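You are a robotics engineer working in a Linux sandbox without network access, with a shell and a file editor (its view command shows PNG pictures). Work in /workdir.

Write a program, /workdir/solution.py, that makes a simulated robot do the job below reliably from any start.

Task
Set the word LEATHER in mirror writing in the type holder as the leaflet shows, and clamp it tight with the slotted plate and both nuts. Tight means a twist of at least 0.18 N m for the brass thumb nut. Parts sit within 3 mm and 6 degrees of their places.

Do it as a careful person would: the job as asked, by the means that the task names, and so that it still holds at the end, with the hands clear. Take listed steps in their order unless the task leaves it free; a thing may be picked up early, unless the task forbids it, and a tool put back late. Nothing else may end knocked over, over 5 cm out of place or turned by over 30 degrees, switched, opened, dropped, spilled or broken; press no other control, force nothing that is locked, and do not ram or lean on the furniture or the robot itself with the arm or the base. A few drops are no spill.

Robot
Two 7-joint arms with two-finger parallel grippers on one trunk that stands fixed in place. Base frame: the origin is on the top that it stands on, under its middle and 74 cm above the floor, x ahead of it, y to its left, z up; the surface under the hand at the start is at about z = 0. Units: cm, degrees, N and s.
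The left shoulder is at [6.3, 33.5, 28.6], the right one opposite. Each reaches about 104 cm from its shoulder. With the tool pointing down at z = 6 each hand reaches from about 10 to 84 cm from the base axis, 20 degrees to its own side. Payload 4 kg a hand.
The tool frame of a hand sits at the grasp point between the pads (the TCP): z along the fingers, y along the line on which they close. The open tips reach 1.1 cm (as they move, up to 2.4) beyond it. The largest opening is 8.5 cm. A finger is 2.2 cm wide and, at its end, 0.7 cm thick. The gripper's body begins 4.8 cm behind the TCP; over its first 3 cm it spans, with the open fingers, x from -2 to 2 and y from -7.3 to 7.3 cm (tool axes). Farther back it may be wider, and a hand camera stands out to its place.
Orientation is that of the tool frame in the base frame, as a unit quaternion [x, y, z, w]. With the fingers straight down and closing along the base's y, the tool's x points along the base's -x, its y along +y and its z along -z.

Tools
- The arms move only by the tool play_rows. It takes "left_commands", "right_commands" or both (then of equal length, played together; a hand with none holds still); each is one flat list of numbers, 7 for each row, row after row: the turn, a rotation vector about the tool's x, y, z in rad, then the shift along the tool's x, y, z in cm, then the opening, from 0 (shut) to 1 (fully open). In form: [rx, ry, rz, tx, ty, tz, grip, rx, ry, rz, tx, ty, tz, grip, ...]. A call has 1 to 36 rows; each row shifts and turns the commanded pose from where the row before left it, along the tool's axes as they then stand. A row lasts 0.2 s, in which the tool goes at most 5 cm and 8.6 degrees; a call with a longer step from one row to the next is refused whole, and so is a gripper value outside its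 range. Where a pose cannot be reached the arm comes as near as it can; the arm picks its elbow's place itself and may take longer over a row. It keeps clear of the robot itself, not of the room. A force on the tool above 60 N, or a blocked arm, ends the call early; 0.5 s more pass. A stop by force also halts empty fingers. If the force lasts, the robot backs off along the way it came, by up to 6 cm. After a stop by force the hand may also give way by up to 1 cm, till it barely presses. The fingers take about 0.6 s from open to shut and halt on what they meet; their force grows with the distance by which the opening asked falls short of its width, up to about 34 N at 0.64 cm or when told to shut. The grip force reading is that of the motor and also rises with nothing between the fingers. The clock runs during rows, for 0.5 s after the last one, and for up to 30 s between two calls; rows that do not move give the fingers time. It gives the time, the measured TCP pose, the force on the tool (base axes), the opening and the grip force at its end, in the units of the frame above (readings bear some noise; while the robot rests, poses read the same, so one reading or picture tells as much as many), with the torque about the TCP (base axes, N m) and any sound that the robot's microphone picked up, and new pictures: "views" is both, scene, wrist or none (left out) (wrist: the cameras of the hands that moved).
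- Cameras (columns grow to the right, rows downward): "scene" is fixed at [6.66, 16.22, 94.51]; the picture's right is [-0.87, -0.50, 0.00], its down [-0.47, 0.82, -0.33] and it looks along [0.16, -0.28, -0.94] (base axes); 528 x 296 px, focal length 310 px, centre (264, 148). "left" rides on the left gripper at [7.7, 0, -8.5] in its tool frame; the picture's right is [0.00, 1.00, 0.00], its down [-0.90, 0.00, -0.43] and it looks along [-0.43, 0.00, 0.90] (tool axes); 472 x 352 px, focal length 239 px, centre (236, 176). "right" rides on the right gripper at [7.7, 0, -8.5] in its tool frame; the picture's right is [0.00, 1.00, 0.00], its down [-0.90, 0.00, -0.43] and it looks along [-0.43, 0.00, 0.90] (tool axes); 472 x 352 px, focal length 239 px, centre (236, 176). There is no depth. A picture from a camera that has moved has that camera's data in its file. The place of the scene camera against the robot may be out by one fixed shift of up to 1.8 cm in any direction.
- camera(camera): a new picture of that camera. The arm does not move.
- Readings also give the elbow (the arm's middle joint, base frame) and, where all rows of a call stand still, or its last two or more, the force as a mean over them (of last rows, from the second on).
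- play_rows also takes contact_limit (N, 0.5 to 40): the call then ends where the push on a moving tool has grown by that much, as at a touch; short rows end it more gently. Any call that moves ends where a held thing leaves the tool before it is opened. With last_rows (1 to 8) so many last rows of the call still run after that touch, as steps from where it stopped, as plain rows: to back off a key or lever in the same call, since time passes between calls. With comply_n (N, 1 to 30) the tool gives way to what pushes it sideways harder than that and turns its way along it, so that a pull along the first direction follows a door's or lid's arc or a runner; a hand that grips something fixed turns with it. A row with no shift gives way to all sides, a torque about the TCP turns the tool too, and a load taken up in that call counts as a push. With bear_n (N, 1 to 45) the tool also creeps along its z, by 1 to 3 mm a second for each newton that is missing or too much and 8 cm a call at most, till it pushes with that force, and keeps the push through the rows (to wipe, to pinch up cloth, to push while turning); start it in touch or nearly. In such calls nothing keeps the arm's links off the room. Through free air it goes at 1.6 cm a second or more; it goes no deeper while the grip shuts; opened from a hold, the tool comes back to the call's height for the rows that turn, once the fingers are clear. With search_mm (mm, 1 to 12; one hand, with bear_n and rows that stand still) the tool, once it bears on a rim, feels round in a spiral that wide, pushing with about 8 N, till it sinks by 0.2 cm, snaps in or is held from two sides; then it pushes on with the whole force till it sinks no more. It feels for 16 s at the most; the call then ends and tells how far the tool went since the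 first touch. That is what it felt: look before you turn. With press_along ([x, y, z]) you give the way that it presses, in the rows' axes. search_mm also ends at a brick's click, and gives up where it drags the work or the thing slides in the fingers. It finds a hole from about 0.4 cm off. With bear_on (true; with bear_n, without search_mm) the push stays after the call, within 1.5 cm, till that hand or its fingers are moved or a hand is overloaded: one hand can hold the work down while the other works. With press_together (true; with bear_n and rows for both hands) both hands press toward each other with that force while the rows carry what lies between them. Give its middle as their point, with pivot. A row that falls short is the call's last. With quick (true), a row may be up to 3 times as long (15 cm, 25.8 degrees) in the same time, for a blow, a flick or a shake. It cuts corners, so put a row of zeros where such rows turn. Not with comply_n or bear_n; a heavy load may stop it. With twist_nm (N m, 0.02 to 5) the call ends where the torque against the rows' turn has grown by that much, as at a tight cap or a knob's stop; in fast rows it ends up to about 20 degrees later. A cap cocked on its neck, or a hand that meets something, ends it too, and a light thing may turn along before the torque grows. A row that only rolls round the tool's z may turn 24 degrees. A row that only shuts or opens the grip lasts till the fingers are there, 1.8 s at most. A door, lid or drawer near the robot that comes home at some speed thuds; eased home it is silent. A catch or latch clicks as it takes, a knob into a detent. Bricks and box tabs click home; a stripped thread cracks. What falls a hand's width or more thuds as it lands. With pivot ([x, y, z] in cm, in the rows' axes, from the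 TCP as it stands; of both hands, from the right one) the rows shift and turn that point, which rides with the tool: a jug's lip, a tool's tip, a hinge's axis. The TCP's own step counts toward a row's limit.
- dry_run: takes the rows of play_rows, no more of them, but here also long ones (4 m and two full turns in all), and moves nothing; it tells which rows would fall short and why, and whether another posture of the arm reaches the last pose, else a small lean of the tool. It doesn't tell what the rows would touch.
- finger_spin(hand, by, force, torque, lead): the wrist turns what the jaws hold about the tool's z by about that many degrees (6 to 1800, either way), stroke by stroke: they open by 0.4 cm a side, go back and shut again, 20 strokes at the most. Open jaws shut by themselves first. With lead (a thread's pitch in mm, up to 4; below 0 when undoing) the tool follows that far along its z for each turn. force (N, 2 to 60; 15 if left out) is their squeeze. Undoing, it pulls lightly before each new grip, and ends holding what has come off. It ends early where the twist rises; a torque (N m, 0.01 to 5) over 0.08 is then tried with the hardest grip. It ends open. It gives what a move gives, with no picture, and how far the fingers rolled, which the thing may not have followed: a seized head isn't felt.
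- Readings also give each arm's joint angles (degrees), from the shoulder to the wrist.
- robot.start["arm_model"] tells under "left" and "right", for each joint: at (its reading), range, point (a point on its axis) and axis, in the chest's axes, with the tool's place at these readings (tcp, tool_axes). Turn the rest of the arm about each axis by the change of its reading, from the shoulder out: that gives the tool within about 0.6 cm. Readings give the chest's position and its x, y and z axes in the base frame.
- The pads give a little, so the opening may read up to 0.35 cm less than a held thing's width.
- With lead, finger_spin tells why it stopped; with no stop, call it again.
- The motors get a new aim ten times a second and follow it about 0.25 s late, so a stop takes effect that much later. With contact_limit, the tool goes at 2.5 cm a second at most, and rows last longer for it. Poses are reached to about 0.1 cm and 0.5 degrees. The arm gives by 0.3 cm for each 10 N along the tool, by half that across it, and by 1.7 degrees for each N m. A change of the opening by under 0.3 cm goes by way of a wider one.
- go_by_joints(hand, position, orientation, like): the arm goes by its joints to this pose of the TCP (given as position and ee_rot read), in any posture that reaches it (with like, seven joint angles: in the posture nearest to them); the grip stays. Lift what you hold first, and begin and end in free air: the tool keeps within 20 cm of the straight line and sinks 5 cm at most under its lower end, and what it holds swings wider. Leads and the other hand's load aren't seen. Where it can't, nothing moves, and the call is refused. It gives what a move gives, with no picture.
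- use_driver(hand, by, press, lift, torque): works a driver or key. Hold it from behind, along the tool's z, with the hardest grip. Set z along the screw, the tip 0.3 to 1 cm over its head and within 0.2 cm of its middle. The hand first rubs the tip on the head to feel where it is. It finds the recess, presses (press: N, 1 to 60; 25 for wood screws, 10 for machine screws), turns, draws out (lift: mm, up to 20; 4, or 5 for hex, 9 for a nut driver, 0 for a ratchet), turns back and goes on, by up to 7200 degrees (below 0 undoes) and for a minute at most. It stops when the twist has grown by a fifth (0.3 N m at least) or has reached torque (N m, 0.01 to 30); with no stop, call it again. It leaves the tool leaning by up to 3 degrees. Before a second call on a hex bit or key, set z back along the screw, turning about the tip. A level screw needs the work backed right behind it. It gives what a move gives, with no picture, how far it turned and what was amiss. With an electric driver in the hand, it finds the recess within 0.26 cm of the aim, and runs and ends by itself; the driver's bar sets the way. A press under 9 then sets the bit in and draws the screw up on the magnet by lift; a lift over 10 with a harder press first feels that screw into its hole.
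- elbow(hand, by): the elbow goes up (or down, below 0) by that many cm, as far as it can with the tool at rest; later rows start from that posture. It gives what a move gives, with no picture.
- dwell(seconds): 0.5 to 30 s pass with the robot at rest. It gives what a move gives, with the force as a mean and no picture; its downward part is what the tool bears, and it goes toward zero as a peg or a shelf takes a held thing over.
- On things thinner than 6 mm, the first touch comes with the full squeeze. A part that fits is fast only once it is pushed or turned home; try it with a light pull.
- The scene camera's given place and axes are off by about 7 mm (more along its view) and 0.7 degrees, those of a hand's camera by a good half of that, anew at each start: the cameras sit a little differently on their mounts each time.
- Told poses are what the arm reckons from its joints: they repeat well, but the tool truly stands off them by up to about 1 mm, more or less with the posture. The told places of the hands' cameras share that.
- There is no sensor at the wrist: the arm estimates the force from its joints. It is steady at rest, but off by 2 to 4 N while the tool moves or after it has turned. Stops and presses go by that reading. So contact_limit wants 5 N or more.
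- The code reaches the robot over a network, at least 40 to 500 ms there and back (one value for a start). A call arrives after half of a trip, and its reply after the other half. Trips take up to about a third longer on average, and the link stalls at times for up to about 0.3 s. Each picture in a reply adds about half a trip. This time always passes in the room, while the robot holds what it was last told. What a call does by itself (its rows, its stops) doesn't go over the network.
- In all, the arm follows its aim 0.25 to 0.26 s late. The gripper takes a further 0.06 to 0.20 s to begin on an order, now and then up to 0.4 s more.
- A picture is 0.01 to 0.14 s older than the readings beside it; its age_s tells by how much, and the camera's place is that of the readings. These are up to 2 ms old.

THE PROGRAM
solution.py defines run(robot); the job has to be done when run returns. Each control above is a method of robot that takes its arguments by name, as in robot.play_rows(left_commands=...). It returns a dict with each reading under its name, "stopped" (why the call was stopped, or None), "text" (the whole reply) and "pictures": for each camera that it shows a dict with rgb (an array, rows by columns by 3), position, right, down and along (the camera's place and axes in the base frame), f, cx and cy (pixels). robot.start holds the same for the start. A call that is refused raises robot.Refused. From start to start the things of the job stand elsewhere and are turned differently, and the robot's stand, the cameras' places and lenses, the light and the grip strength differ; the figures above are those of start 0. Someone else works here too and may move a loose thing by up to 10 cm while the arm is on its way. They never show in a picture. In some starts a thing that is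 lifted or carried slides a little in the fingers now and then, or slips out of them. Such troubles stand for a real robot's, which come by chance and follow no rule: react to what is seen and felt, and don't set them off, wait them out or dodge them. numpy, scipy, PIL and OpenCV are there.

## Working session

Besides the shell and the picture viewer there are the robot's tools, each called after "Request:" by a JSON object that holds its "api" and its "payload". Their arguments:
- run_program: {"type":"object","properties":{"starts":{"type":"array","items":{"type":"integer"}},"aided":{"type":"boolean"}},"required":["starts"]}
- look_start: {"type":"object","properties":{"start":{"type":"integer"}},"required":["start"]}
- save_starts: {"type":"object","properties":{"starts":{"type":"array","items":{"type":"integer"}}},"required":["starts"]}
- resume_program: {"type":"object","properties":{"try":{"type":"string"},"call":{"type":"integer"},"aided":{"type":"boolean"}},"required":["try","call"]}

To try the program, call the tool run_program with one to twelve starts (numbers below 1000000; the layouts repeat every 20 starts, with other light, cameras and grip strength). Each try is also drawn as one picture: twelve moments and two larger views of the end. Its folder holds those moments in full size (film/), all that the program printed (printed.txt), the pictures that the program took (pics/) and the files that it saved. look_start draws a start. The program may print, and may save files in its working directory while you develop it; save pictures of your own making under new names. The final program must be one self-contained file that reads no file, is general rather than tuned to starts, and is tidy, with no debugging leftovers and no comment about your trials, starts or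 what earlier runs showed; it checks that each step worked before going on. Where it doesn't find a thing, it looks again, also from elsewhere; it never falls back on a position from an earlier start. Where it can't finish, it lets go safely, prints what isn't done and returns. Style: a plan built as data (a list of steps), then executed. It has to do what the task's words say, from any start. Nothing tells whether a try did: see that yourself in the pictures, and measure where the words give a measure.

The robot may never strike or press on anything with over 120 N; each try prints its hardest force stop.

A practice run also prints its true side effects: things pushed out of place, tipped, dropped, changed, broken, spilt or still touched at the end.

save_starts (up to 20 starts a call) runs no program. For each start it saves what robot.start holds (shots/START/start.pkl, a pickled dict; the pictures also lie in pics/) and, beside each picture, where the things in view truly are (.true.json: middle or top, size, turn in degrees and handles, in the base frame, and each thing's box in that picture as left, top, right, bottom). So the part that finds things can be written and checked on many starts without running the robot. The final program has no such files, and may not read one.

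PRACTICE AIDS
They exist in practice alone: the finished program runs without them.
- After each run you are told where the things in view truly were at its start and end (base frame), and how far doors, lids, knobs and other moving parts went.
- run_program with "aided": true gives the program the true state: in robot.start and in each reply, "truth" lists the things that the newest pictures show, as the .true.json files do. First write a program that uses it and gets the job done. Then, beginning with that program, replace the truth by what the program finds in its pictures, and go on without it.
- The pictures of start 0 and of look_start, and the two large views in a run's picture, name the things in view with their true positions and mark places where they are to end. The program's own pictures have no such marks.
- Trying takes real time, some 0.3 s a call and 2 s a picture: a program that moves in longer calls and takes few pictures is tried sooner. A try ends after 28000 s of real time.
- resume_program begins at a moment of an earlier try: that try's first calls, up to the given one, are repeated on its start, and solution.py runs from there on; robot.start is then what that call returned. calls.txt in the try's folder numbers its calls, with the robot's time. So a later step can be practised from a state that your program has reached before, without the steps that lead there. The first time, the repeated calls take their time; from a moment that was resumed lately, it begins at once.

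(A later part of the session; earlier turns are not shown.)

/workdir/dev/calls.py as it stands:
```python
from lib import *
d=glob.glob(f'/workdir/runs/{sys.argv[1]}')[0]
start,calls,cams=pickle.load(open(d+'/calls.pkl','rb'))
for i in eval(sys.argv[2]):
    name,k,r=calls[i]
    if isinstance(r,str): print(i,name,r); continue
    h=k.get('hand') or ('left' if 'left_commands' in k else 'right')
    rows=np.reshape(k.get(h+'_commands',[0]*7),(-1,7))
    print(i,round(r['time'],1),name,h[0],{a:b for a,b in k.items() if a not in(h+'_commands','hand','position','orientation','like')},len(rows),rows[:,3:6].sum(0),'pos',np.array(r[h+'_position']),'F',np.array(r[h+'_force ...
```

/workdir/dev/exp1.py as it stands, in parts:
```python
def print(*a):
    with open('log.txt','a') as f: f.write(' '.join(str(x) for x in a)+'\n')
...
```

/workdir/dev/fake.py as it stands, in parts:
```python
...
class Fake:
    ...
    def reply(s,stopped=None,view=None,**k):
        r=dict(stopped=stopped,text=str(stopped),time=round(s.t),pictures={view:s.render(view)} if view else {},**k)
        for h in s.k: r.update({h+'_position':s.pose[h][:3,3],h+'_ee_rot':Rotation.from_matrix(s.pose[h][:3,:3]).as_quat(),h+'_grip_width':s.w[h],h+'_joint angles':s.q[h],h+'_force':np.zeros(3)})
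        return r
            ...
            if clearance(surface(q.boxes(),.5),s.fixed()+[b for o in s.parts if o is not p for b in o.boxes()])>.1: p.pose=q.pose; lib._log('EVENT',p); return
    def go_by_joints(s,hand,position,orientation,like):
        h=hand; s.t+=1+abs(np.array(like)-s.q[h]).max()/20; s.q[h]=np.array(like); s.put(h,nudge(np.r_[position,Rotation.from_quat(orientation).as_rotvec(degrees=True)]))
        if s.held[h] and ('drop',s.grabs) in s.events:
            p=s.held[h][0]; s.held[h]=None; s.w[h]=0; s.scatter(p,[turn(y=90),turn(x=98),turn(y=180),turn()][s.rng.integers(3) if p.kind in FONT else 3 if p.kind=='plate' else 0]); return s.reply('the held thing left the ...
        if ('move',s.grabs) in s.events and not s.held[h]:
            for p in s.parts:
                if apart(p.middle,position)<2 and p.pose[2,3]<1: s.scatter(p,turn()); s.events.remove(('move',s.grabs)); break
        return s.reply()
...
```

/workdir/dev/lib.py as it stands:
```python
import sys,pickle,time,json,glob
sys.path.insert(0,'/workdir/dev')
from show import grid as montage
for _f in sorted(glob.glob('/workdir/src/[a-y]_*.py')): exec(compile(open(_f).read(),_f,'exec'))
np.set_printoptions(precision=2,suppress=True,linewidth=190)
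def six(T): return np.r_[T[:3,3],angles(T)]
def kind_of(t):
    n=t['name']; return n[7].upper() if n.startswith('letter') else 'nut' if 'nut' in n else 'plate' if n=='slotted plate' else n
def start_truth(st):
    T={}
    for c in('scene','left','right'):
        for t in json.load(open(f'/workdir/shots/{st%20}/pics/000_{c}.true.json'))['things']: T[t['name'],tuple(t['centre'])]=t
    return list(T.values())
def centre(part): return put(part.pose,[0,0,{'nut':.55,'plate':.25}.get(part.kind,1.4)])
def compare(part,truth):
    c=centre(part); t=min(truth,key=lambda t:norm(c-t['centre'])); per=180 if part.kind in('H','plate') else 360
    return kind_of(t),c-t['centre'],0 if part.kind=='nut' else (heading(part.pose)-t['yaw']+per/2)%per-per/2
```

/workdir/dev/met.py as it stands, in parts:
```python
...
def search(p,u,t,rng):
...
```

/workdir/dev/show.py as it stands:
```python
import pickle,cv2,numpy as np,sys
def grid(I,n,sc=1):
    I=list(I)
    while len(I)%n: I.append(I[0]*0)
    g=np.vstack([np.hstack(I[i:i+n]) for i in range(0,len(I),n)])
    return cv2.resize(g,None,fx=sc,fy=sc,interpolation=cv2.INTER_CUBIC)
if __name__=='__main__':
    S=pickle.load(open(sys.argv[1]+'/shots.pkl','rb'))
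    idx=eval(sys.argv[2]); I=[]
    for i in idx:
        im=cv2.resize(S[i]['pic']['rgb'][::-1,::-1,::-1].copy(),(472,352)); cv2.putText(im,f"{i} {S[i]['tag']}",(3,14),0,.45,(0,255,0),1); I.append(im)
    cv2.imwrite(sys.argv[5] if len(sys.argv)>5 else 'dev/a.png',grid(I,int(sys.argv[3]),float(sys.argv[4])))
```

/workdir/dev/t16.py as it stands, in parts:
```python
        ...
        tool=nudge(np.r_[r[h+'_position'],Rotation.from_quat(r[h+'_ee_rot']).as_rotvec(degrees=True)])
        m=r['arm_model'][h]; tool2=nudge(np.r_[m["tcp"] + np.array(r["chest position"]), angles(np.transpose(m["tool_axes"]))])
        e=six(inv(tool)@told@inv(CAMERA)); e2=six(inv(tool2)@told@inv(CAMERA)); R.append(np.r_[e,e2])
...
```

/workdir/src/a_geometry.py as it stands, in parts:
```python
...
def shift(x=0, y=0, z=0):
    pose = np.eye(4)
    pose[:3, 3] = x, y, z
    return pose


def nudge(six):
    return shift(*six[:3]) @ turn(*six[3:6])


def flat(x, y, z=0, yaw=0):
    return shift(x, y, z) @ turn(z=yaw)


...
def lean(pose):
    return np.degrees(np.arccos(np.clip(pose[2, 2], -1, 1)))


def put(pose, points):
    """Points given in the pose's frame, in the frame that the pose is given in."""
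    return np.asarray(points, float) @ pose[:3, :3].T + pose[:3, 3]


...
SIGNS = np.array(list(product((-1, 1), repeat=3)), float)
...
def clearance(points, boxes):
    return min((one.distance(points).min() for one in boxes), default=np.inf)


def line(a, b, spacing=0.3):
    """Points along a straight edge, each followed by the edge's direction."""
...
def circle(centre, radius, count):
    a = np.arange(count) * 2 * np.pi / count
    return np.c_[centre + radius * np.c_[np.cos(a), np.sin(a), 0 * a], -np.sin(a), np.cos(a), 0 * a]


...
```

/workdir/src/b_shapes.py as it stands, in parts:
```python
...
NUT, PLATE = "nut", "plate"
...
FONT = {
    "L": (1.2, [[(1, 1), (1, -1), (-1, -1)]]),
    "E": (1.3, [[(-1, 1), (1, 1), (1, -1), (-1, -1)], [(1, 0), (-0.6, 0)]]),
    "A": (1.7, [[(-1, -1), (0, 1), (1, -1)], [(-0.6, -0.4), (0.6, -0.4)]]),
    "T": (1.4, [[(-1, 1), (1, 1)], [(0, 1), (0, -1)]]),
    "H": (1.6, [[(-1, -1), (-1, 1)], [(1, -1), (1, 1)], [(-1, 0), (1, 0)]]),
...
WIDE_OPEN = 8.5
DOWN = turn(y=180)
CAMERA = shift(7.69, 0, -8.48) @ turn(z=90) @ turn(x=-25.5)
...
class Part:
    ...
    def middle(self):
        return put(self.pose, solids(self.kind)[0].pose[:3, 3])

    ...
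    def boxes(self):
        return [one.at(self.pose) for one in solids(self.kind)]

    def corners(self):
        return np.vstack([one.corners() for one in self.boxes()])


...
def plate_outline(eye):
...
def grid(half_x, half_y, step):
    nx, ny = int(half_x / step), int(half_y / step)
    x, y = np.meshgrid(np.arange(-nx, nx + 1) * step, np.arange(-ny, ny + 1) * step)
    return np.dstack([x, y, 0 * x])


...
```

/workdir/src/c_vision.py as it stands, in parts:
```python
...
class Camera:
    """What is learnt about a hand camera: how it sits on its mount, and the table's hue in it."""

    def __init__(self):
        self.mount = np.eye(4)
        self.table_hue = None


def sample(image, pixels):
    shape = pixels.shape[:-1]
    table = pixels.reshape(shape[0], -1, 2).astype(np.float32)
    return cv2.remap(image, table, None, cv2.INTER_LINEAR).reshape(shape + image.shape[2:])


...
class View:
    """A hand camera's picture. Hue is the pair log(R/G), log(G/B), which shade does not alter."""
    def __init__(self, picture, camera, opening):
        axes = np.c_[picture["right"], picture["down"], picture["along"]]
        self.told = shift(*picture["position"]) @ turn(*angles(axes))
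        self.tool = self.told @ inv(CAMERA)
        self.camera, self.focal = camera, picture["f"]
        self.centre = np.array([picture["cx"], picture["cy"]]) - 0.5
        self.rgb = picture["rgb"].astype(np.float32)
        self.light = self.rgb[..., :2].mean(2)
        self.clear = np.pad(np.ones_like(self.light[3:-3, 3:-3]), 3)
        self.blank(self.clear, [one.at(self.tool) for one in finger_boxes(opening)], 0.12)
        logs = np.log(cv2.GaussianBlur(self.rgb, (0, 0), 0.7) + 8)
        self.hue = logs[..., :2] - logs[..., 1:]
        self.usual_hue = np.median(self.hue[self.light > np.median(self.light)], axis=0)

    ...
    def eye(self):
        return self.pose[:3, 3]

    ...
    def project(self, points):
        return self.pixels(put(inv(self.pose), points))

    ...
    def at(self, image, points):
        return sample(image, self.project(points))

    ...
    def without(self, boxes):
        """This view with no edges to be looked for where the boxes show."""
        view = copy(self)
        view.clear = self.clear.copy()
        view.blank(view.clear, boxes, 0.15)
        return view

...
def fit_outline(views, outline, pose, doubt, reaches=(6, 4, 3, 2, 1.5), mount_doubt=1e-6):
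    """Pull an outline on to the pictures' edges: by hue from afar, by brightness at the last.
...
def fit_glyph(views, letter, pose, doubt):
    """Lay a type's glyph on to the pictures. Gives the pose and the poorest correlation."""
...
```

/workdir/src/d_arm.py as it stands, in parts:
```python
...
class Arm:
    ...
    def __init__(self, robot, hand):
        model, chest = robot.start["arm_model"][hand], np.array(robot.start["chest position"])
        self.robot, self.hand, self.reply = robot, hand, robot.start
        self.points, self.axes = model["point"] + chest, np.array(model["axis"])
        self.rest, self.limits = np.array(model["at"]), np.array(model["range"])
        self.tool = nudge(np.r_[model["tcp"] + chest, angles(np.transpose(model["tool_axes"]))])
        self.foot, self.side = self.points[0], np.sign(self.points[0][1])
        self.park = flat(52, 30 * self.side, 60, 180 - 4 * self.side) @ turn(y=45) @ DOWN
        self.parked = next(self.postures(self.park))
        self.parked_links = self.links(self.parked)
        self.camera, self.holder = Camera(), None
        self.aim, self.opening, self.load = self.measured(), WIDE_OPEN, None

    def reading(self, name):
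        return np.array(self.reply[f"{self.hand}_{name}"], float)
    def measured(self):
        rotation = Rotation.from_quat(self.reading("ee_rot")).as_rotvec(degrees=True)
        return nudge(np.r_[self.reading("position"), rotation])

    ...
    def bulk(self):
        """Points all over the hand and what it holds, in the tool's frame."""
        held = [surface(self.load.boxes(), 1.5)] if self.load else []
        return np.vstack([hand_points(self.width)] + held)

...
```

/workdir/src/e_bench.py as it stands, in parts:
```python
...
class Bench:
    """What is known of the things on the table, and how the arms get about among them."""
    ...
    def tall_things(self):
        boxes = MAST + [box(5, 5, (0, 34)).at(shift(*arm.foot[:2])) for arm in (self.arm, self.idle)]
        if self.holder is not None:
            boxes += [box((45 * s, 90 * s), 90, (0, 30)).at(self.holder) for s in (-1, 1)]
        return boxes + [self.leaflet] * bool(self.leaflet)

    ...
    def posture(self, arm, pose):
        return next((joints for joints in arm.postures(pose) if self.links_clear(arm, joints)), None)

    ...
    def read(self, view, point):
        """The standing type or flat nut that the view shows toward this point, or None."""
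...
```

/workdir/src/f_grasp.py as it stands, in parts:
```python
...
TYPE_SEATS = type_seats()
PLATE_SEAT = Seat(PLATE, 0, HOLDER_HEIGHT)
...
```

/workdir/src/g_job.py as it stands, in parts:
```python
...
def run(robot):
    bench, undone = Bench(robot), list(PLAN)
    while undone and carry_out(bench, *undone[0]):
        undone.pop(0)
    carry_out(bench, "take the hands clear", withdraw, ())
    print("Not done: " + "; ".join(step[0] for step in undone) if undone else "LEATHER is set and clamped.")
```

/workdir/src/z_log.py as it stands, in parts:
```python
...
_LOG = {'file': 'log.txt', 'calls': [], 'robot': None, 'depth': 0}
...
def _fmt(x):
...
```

```bash
cd /workdir; cp -r src /tmp/src_v1; python - <<'EOF'
import re
def sub(f,a,b):
    s=open(f).read(); assert s.count(a)==1,(f,a,s.count(a)); open(f,'w').write(s.replace(a,b))
sub('src/c_vision.py','''    def __init__(self):
        self.mount = np.eye(4)
''','''    def __init__(self, picture, tool):
        self.seat = CAMERA @ shift(z=put(inv(tool @ CAMERA), picture["position"])[2])
        self.mount = np.eye(4)
''')
sub('src/c_vision.py','self.told @ inv(CAMERA)','self.told @ inv(camera.seat)')
sub('src/d_arm.py','''        self.camera, self.holder = Camera(), None
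        self.aim, self.opening, self.load = self.measured(), WIDE_OPEN, None
''','''        self.aim, self.opening, self.load = self.measured(), WIDE_OPEN, None
        self.camera, self.holder = Camera(robot.start["pictures"][hand], self.aim), None
''')
EOF
cat >> dev/lib.py <<'EOF'
class Run:
    def __init__(s,d):
        s.dir=glob.glob(f'/workdir/runs/{d}')[0] if d[0]!='/' else d; s.name=s.dir.split('start')[-1]
        s.start,s.calls,cams=pickle.load(open(s.dir+'/calls.pkl','rb')); s.cam={}; s.holder={}
        for h in cams:
            s.cam[h]=Camera(s.start['pictures'][h],s.tool(s.start,h)); s.cam[h].mount,s.cam[h].table_hue,s.holder[h]=cams[h]
        s.log=open(s.dir+'/log.txt').read().split('\n')
    def tool(s,r,h): return nudge(np.r_[r[h+'_position'],Rotation.from_quat(r[h+'_ee_rot']).as_rotvec(degrees=True)])
    def view(s,i):
        r=s.calls[i][2]; h,p=list(r['pictures'].items())[0]; v=View(p,s.cam[h],round(r[h+'_grip_width'],1)); v.truth=r.get('truth'); v.n=i; v.hand=h; return v
def runs(p): return (Run(d) for d in sorted(glob.glob(f'/workdir/runs/{p}*')))
def sub(f,a,b):
    f=glob.glob(f'/workdir/src/{f}*')[0]; s=open(f).read(); assert s.count(a)==1,(f,a,s.count(a)); open(f,'w').write(s.replace(a,b))
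def sheet(ims,c,name='a'):
    ims=list(ims)
    while len(ims)%c: ims.append(ims[0]*0)
    cv2.imwrite(f'/workdir/dev/{name}.png',np.vstack([np.hstack(ims[i:i+c]) for i in range(0,len(ims),c)])[...,::-1])
def crop(v,point,r=50,k=2,label='',parts=(),pts=None):
    c=v.project(np.array(point,float)); im=sample(v.rgb,c+grid(r,r,1/k)[...,:2]).astype(np.uint8).copy()
    for p in parts:
        for b in p.boxes():
            P=(v.project(b.corners())-c+r)*k
            for i,j in combinations(range(8),2):
                if (SIGNS[i]==SIGNS[j]).sum()==2: cv2.line(im,tuple(np.int32(P[i]*16)),tuple(np.int32(P[j]*16)),(0,255,255),1,cv2.LINE_AA,4)
    if pts is not None:
        for P in (v.project(pts)-c+r)*k: cv2.circle(im,tuple(np.int32(P*16)),8,(0,255,255),-1,cv2.LINE_AA,4)
    cv2.putText(im,str(label),(3,14),0,.45,(255,0,255),1); return im
EOF
cd dev; cat > t17.py <<'EOF'
from lib import *
import re
def type_outline(letter):
    def outline(eye):
        x=np.sign(eye[0])*FONT[letter][0]/2
        return np.vstack([line((x,-.9,2.62),(x,.9,2.62),.08),line((x,-1.2,0),(x,1.2,0),.1)]+[line((x,y,0),(x,y,.6),.08) for y in(-1.2,1.2)])
    return outline
for R in runs('012'):
    out=[]
    for l in R.log:
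        m=re.search(r'> pick .* Grasp\(<(\S+) (\S+) (\S+) y([-\d.]+)v>',l)
        if m: x,y,z,a=map(float,m.groups()); load=inv(flat(x,y,z,a+180)@DOWN); first=True
        m=re.search(r'load V(\d+) (\w)<(\S+) (\S+) (\S+)',l)
        if m:
            v=R.view(int(m[1])); k=m[2]; glyph=np.array(list(map(float,m.groups()[2:])))
            pose,share=fit_outline([v],type_outline(k),v.tool@load,(.3,.3,.01,.01,.01,.01) if first else (.01,.01,.3,.01,.01,.01),(6,4,2.5,2,1.5))
            new=inv(v.tool)@pose; d=(new-load)[:3,3]
            out.append(f"{'|' if first else ''}{k}{v.n} "+(f"{d[0]:.2f},{d[1]:.2f} g{(glyph-load[:3,3])[0]:.2f}" if first else f"{d[2]:.2f}")+f" s{share:.2f}"); load=new; first=False
    print(R.name,' '.join(out))
EOF
python t17.py
```

```text
100 |L34 0.02,-0.01 g0.13 s0.62 L39 0.04 s0.89 |E61 -0.05,0.02 g-0.00 s1.00 E66 -0.00 s1.00 |E86 0.01,0.01 g0.03 s0.57 E91 -0.00 s0.52 |A113 -0.09,0.00 g-0.08 s0.97 A118 0.01 s0.56 |T144 -0.01,-0.00 g-0.00 s0.91 T149 0.00 s0.97 |H205 -0.05,0.00 g-0.04 s1.00 H210 0.01 s0.97 |E232 -0.10,-0.00 g-0.00 s0.53 E237 0.14 s1.00 |E257 -0.10,-0.01 g-0.08 s0.92 E262 -0.00 s0.96 |R286 0.07,-0.00 g0.05 s0.81 R291 0.00 s0.94
101 |L30 -0.01,-0.05 g0.04 s0.81 L35 -0.00 s0.73 |L59 -0.07,-0.05 g-0.01 s0.87 L64 -0.00 s0.77 |L88 -0.02,-0.04 g0.03 s0.87 L93 -0.01 s0.87 |L117 -0.15,-0.04 g-0.13 s0.87 L122 -0.03 s0.74 |E144 -0.12,-0.04 g-0.08 s0.87 E149 0.01 s0.81 |A170 -0.12,0.00 g-0.10 s0.52 A175 0.12 s0.50 |A199 0.02,-0.00 g0.04 s0.50 A204 0.11 s0.52 |A228 0.03,-0.00 g-0.08 s0.50 A233 0.00 s0.77 |T279 0.07,-0.00 g-0.02 s1.00 T284 0.01 s0.97 |T308 -0.00,0.00 g0.08 s0.00 T313 0.25 s0.77 |T337 -0.11,-0.05 g-0.09 s0.58 T342 0.01 s0.46 |H374 -0.25,-0.00 g-0.03 s0.50 H379 0.13 s0.59 |E400 -0.26,-0.02 g-0.00 s0.60 E405 0.01 s0.66 |E425 -0.16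,-0.00 g-0.00 s0.87 E430 -0.12 s0.96 |R466 -0.04,-0.03 g0.04 s0.58 R471 -0.09 s0.87 |R491 -0.20,-0.00 g-0.00 s0.55 R496 0.01 s0.72
102 |L45 -0.01,-0.00 g0.04 s0.98 L50 -0.04 s0.57 |E89 -0.02,-0.01 g-0.00 s0.91 E94 -0.07 s0.70 |A136 0.00,-0.00 g0.01 s0.00 A141 -0.01 s1.00 |T163 -0.06,-0.01 g-0.00 s0.98 |T183 -0.11,-0.01 g-0.00 s1.00 T188 0.01 s1.00 |H210 -0.10,0.00 g0.07 s0.60 H215 0.00 s0.00 |H235 -0.09,0.00 g-0.04 s0.90 H240 0.12 s0.50 |H260 -0.07,-0.00 g-0.04 s0.70 |H379 -0.06,0.00 g-0.04 s0.90 H384 -0.18 s0.50 |E406 -0.10,0.00 g-0.00 s1.00 E411 -0.05 s0.70 |R453 -0.03,-0.01 g0.08 s0.72 |R510 -0.04,-0.00 g0.03 s1.00 R515 0.02 s0.96
104 |L30 -0.04,0.10 g0.04 s1.00 |L105 -0.03,0.10 g0.02 s1.00 L110 -0.06 s0.77 |E132 0.01,0.10 g0.04 s1.00 |E148 -0.03,0.09 g0.03 s0.98 |E279 -0.12,0.07 g0.02 s0.57 E284 0.01 s0.53 |A306 -0.04,0.08 g0.02 s0.98 A311 0.01 s0.87 |T510 -0.04,0.10 g-0.00 s1.00 |T551 -0.14,0.09 g-0.00 s0.91 |T738 -0.02,0.11 g0.03 s0.94 T743 -0.01 s0.98 |H764 0.02,-0.00 g0.01 s1.00 H769 0.08 s0.50 |H789 -0.04,-0.00 g-0.03 s1.00 |H809 -0.22,0.00 g-0.08 s0.52 H814 0.15 s0.90
110 |L54 -0.06,0.01 g-0.00 s1.00 L59 -0.00 s1.00 |E81 0.06,0.01 g0.07 s0.98 E86 -0.15 s1.00 |A107 -0.09,0.00 g-0.05 s1.00 |A131 -0.03,0.00 g-0.00 s1.00 A136 0.01 s1.00 |T159 -0.14,-0.02 g-0.00 s0.98 T164 0.00 s0.87 |T184 -0.09,-0.01 g-0.00 s0.96 T189 0.00 s0.87 |H212 0.02,0.00 g0.03 s1.00 H217 0.01 s0.77 |E238 -0.07,0.01 g0.03 s0.79 E243 0.01 s0.79 |R266 0.10,0.00 g0.08 s0.69 R271 0.01 s0.75
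112 |L41 -0.05,0.00 g-0.09 s0.52 |L132 -0.14,-0.03 g-0.00 s0.57 L137 0.04 s0.70 |E178 -0.14,-0.03 g-0.00 s0.55 E183 0.02 s1.00 |A225 0.06,-0.00 g-0.00 s1.00 A230 0.19 s1.00 |A250 -0.03,-0.00 g-0.00 s1.00 A255 0.03 s1.00 |T296 -0.10,0.00 g-0.00 s1.00 T301 -0.00 s0.00 |H361 -0.10,0.00 g0.06 s0.50 H366 0.19 s0.97 |E389 -0.08,-0.00 g0.04 s0.70 E394 -0.09 s0.77 |R415 -0.02,-0.01 g0.03 s1.00 R420 -0.13 s0.72
```

```bash
cd /workdir/dev; cat > t17.py <<'EOF'
from lib import *
import re
for R in runs('012'):
    out=[]
    for l in R.log:
        m=re.search(r'> pick .* Grasp\(<(\S+) (\S+) (\S+) y([-\d.]+)v>',l)
        if m: x,y,z,a=map(float,m.groups()); load=inv(flat(x,y,z,a+180)@DOWN); first=True
        m=re.search(r'load V(\d+) (\w)<(\S+) (\S+) (\S+)',l)
        if m:
            v=R.view(int(m[1])); k=m[2]
            pose,share=max([fit_glyph([v],k,shift(z=-z)@v.tool@load,(.2,.2,.01,.01,.01,.01) if first else (.01,.01,.3,.01,.01,.01)) for z in ([0] if first else [0,.25,.5])],key=itemgetter(1))
            new=inv(v.tool)@pose; d=(new-load)[:3,3]
            out.append(f"|{k}{v.n} {d[0]:.2f},{d[1]:.2f} {share*100:.0f}" if first else f"{d[2]:.2f} {share*100:.0f}"); load=new; first=False
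    print(R.name,' '.join(out).replace('0.','.'))
EOF
python t17.py
```

```text
100 |L34 .13,-.03 91 -.01 87 |E61 -.01,-.00 86 .04 80 |E86 .02,.00 88 .04 86 |A113 -.09,.01 87 .02 91 |T144 -.00,-.02 79 .03 88 |H205 -.05,.01 92 .03 91 |E232 .03,.00 81 .03 83 |E257 -.08,.00 83 .04 83 |R286 .04,-.01 84 .05 90
101 |L30 .01,.00 12 .27 85 |L59 .06,-.02 78 .11 87 |L88 .01,.00 13 .20 87 |L117 -.05,.00 75 .05 81 |E144 .01,-.00 72 .04 76 |A170 .02,.05 87 .05 88 |A199 .15,.04 77 .07 87 |A228 .08,.04 83 .02 88 |T279 .12,.00 84 .04 83 |T308 -.00,.00 0 .32 86 |T337 .02,.06 75 .05 80 |H374 -.03,.02 96 .06 87 |E400 -.07,.03 68 -.02 82 |E425 -.12,.03 75 .06 83 |R466 .04,.02 83 .05 82 |R491 -.04,.01 81 .00 82
102 |L45 .05,.04 82 .03 87 |E89 .01,-.00 80 .06 87 |A136 -.01,.01 85 .01 89 |T163 -.07,.01 80 |T183 -.12,.00 78 .02 89 |H210 .05,-.00 90 .22 91 |H235 -.05,.01 88 .28 92 |H260 -.05,.01 89 |H379 -.06,-.01 88 .03 91 |E406 -.04,.01 77 .01 88 |R453 .07,.01 89 |R510 .02,.01 89 -.00 87
104 |L30 .04,.10 86 |L105 .02,.09 88 .02 90 |E132 .04,.09 86 |E148 .03,.10 93 |E279 .02,.10 86 .03 87 |A306 .02,.09 88 -.00 86 |T510 -.00,.09 74 |T551 -.11,.02 66 |T738 .03,.10 84 .04 86 |H764 .01,.10 94 .29 92 |H789 -.03,.11 93 |H809 -.07,.09 89 -.02 93
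110 |L54 -.01,-.01 88 .01 88 |E81 .07,-.02 87 .03 84 |A107 -.07,.02 88 |A131 -.03,.02 90 .02 91 |T159 -.08,.02 79 .04 81 |T184 -.03,.02 78 .02 83 |H212 .01,-.01 90 .08 90 |E238 .02,-.01 83 -.01 83 |R266 .08,-.00 91 .04 89
112 |L41 -.07,-.01 96 |L132 .01,-.01 93 .03 86 |E178 .00,-.00 87 .01 84 |A225 .11,-.01 79 .22 87 |A250 .02,.01 82 .00 89 |T296 -.08,-.01 76 -.00 91 |H361 .07,-.02 90 -.01 91 |E389 .03,-.00 89 .00 83 |R415 .03,.00 88 .05 86
```

```bash
cd /workdir/dev; grep -B3 -A3 "did not get" ../runs/012_start104/log.txt | cut -c1-150; python - <<'EOF'
from lib import *
for R in runs('012'):
    for i,(n,k,r) in enumerate(R.calls):
        if isinstance(r,str): print(R.name,i,n,r[:200]); continue
        if n=='go_by_joints':
            h=k['hand']; e=norm(np.subtract(r[h+'_position'],k['position'])); dq=abs(np.subtract(r[h+'_joint angles'],k['like'])).max()
            if e>.4 or dq>12: print(R.name,i,round(e,2),np.array(k['position']),np.array(k['like']).round(),np.array(r[h+'_joint angles']).round(),np.array(R.calls[i-1][2][h+'_joint angles']).round())
print(R.start['arm_model']['left']['range'])
EOF
sed -n '170,178p' /tmp/fake7.txt | cut -c1-200
```

```text
102 456 7.34 [29.98  4.65 10.08] [ 50.  26.   0. 118.   0.  36.  40.] [ 59.  25.  -2. 121.   2.  35. 106.] [ 68.  23.  -0. 123.   0.  34. 151.]
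102 625 10.28 [30.04  8.02  9.23] [ 46.  25.   0. 123.   0.  32.  -1.] [ 53.  33.   1. 105.  -1.  41. -23.] [ 66.  48.   1.  74.  -1.  58. -65.]
104 513 18.01 [30.08 -4.81 10.07] [ 57.  33.   0. 103.  -0.  44.  33.] [ 63.  52.  -1.  62.   0.  66. -43.] [ 67.  62.   1.  41.  -1.  77. -80.]
104 554 11.83 [30.08 -4.81 10.07] [ 57.  33.   0. 103.  -0.  44.  33.] [58. 45. -1. 77.  0. 57. -7.] [ 60.  62.   0.  41.  -0.  77. -60.]
112 44 1.82 [30.06  1.05 10.07] [ 55.  30.   0. 109.   0.  40.  35.] [ 57.  32.   1. 107.  -1.  42.  26.] [ 72.  44.  -0.  81.   1.  55. -69.]
[[-175.0, 175.0], [-126.0, 126.0], [-175.0, 175.0], [2.0, 145.0], [-175.0, 175.0], [-117.0, 117.0], [-175.0, 175.0]]
286 examine  nut<20.01 -4.12 3.37 y-75.0> -> nut<20.01 -4.11 3.16 y-75.0> (0.3s)
286  holder [V283 V285] <20.01 4.48 -0.00 y-90.0>
286  settled  [V283 V285] nut<20.01 -4.12 3.37 y-90.0> -> nut<20.01 -4.11 3.17 y-90.0> (0.0s)
286 in_seat  Seat(nut 8.60) [V283 V285] -> nut<8.60 -0.00 3.17 y-0.0> (0.1s)
286 STEP start the left nut t 553
288  TROUBLE examine the right arm has no clear way
289  TROUBLE examine the right arm has no clear way
290  TROUBLE examine the right arm has no clear way
291  TROUBLE examine the right arm has no clear way
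```

```bash
cd /workdir/dev; grep -n "did not get" ../runs/012_start104/printed.txt; python - <<'EOF'
from lib import *
R=Run('012_start104')
for i in range(1,300):
    n,k,r=R.calls[i]
    if n=='play_rows':
        T=R.tool(R.calls[i-1][2],'left')
        for row in np.reshape(k['left_commands'],(-1,7)): T=T@nudge(np.r_[row[3:6],np.degrees(row[:3])])
        e=T[:3,3]-r['left_position']
        if norm(e)>.5: print(i,e,r['left_position'],np.array(r['left_joint angles']).round(),(r['stopped'] or '')[:60],r['text'].split('\n')[-1][:100])
EOF
python calls.py 012_start104 "range(150,155)"; cat > t18.py <<'EOF'
import fake,lib
from lib import *
old=Bench.travel
def tr(s,goal,detour=True):
    try: return old(s,goal,detour)
    except Trouble:
        a=s.arm; print(a.hand,lib._fmt(a.aim),lib._fmt(goal),a.joints)
        for h in(0,7,13,20,30): print(h,s.posture(a,shift(z=h)@goal),clearance(put(shift(z=h)@goal,a.bulk()),s.tall_things()))
        raise SystemExit
Bench.travel=tr
f=fake.Fake(7); lib._LOG.update(file='/tmp/fake7.txt',calls=[]); lib.run(f)
EOF
python t18.py
```

```text
5:Trying to set the E type: the left arm did not get where it was sent: fell short
55 [-0.08  0.07  4.04] [34.47, 8.61, 5.56] [ 20.  48.  -1. 100. -28.  62. -13.] stopped in row 2 (left hand): the held thing left the tool;  stopped in row 2 (left hand): the held thing left the tool; the commanded pose is now the measured o
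86 [ 0.01  0.02 -0.51] [17.5, 0.97, 3.43] [ 48.  69. -24.  74.   5.  92. 156.] stopped in row 9 (left hand): the force on the tool changed  stopped in row 9 (left hand): the force on the tool changed by as much as was asked; the commanded p
134 [-0.    0.01  3.66] [22.76, -2.63, 6.39] [ 65.  33.   1. 115.  -1.  32. -83.] stopped in row 2 (left hand): the held thing left the tool;  stopped in row 2 (left hand): the held thing left the tool; the commanded pose is now the measured o
169 [-0.08  0.   -1.54] [18.12, 0.56, 6.58] [ 38.  37. -43. 123.  43.  36. 150.] stopped in row 8 (left hand): the held thing left the tool;  stopped in row 8 (left hand): the held thing left the tool; the commanded pose is now the measured o
150 314.0 play_rows l {} 5 [ 0.   -0.01 -4.5 ] pos [15.47  2.95 10.07] F [ 0.8 -0.1 -1.3] w 1.8 
151 317.9 go_by_joints l {} 1 [0 0 0] pos [30.21 -7.8  10.06] F [-1.6  0.4 -0.4] w 0.0 
152 319.4 play_rows l {} 1 [0. 0. 0.] pos [30.19 -7.78 10.06] F [-1.5  0.6  0. ] w 0.8 
153 320.8 play_rows l {} 4 [ 0.   -0.01 -3.5 ] pos [30.23 -7.77 13.58] F [ 0.4 -0.1 -2. ] w 0.8 
154 322.3 go_by_joints l {} 1 [0 0 0] pos [28.39 -1.58 11.11] F [ 0.4  0.1 -1. ] w 0.8 
right <34.00 -4.00 36.00 y50.0v> <-0.87 -13.23 22.07 y104.0v> [45.83 12.37  0.   82.64 -0.   84.99  4.18]
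0 [108.78  -7.23   0.   130.65   0.    56.58  -4.77] 1.6827248278583873
7 [108.78 -12.3    0.   120.25   0.    72.05  -4.77] 1.6827248278583873
13 [108.78 -14.18   0.   110.36   0.    83.82  -4.77] 1.6827248278583873
20 [108.78 -14.14   0.    97.59  -0.    96.55  -4.77] 1.6827248278583873
30 None 1.6827248278583873
```

```bash
cd /workdir/dev; python calls.py 012_start104 "list(range(135,140))+list(range(163,170))" 30; python - <<'EOF'
from lib import *
R=Run('012_start104')
for i in (166,167,168):
    n,k,r=R.calls[i]; print(i,np.array(k.get('position',0)),np.array(k.get('like',0)).round(),np.array(r['left_joint angles']).round(),r['text'].split('\n')[-1][:200])
EOF
```

```text
135 289.9 play_rows l {} 1 [-0.  0.  0.] pos [22.74 -2.6   6.34] F [0.5 0.  0.6] w 0.8 
136 291.3 play_rows l {} 4 [-0.01 -0.   -3.5 ] pos [22.76 -2.6   9.82] F [0.6 0.5 0.8] w 0.8 
137 293.1 go_by_joints l {} 1 [0 0 0] pos [12.89  6.95 11.18] F [ 0.7 -0.1  0.6] w 0.8 
138 294.6 play_rows l {} 1 [0. 0. 0.] pos [12.98  6.86 11.13] F [0.9 0.4 0.6] w 8.53 
139 295.4 play_rows l {'views': 'wrist'} 1 [0. 0. 0.] pos [12.99  6.85 11.13] F [0.8 0.5 0.6] w 8.53 
163 344.1 play_rows l {'contact_limit': 8} 9 [0.07 0.12 2.55] pos [23.31 -2.96  4.04] F [-0.3 -1.7 -1.5] w 2.92 
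164 345.3 play_rows l {} 1 [ 0. -0.  0.] pos [23.31 -2.97  4.06] F [ 0.  -1.9 -1. ] w 1.28 
165 347.0 play_rows l {'contact_limit': 15} 5 [-0. -0. -2.] pos [23.31 -2.95  6.13] F [ 0.5 -0.3 -1.6] w 1.28 
166 348.9 play_rows l {} 6 [-0.   -0.   -6.99] pos [23.34 -2.93 13.09] F [ 0.4  0.8 -2.4] w 1.28 
167 365.7 go_by_joints l {} 1 [0 0 0] pos [18.08  0.56 13.06] F [ 1.5  3.8 -2.7] w 1.28 
168 367.2 play_rows l {} 4 [-0.   0.   3.8] pos [18.05  0.57  9.24] F [ 2.1  3.8 -2.9] w 1.28 
169 369.3 play_rows l {'contact_limit': 8} 9 [-0.   0.   4.2] pos [18.12  0.56  6.58] F [-1.  -1.  -1.1] w 0.0 stopped in row 8 (left hand): 
166 0 0 [  68.   25.    6.  111.   -4.   44. -158.] chest axes: [[1.0, 0.0, 0.0], [0.0, 1.0, 0.0], [0.0, 0.0, 1.0]]
167 [18.09  0.56 13.08] [ 33.  29. -50. 119.  31.  46. 161.] [ 31.  30. -52. 119.  33.  47. 159.] chest axes: [[1.0, 0.0, 0.0], [0.0, 1.0, 0.0], [0.0, 0.0, 1.0]]
168 0 0 [ 36.  34. -47. 122.  39.  41. 154.] chest axes: [[1.0, 0.0, 0.0], [0.0, 1.0, 0.0], [0.0, 0.0, 1.0]]
```

```bash
cd /workdir/dev; cat > t18.py <<'EOF'
from lib import *
import re
ims=[]
for R in runs('012'):
    for l in R.log:
        m=re.search(r'in_seat  Seat\(plate.*\[V(\d+) V(\d+)\]',l)
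        if m:
            V=[R.view(int(i)) for i in m.groups()]; H=R.holder[V[0].hand]
            V=[v.without([b.at(H) for s in TYPE_SEATS for b in Part(s.kind,s.pose()).boxes()]) for v in V]
            p=Part(PLATE,H@PLATE_SEAT.pose()); sight=(p.middle-V[0].eye)/(p.middle[2]-V[0].eye[2])
            fits=[fit_outline(V,plate_outline,shift(*sight*z)@p.pose,(.5,.5,.5,1,4,4),(2.5,2.5,2,1.5)) for z in(-.6,0,.6,1.2)]
            print(R.name,[f"z{q[2,3]:.2f} t{lean(q):.1f} s{s:.2f}" for q,s in fits])
            if R.name=='110' and not ims:
                for q,s in (fits[1],max(fits,key=itemgetter(1))): ims+=[crop(v,p.middle,130,2,v.n,pts=put(q,plate_outline(put(inv(q),v.eye))[:,:3])) for v in V]
sheet(ims,2)
EOF
python t18.py
```

```text
100 ['z2.22 t0.3 s0.75', 'z2.22 t0.2 s0.75', 'z2.48 t1.5 s0.71', 'z3.26 t6.0 s0.49']
101 ['z1.90 t2.2 s0.65', 'z2.26 t0.1 s0.88', 'z2.27 t0.1 s0.88', 'z2.32 t0.4 s0.79']
102 ['z1.84 t3.0 s0.64', 'z2.23 t0.1 s0.72', 'z2.51 t1.8 s0.70', 'z2.46 t1.3 s0.71']
102 ['z1.93 t2.9 s0.67', 'z2.24 t0.3 s0.79', 'z2.47 t0.8 s0.68', 'z2.58 t0.9 s0.73']
110 ['z1.70 t3.9 s0.63', 'z2.28 t0.4 s0.75', 'z2.29 t0.4 s0.75', 'z2.72 t1.9 s0.76']
110 ['z2.22 t0.8 s0.84', 'z2.21 t0.6 s0.83', 'z2.23 t0.8 s0.85', 'z2.70 t1.6 s0.79']
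112 ['z1.19 t0.8 s0.71', 'z2.23 t0.2 s0.76', 'z2.41 t0.4 s0.75', 'z2.24 t0.2 s0.76']
```

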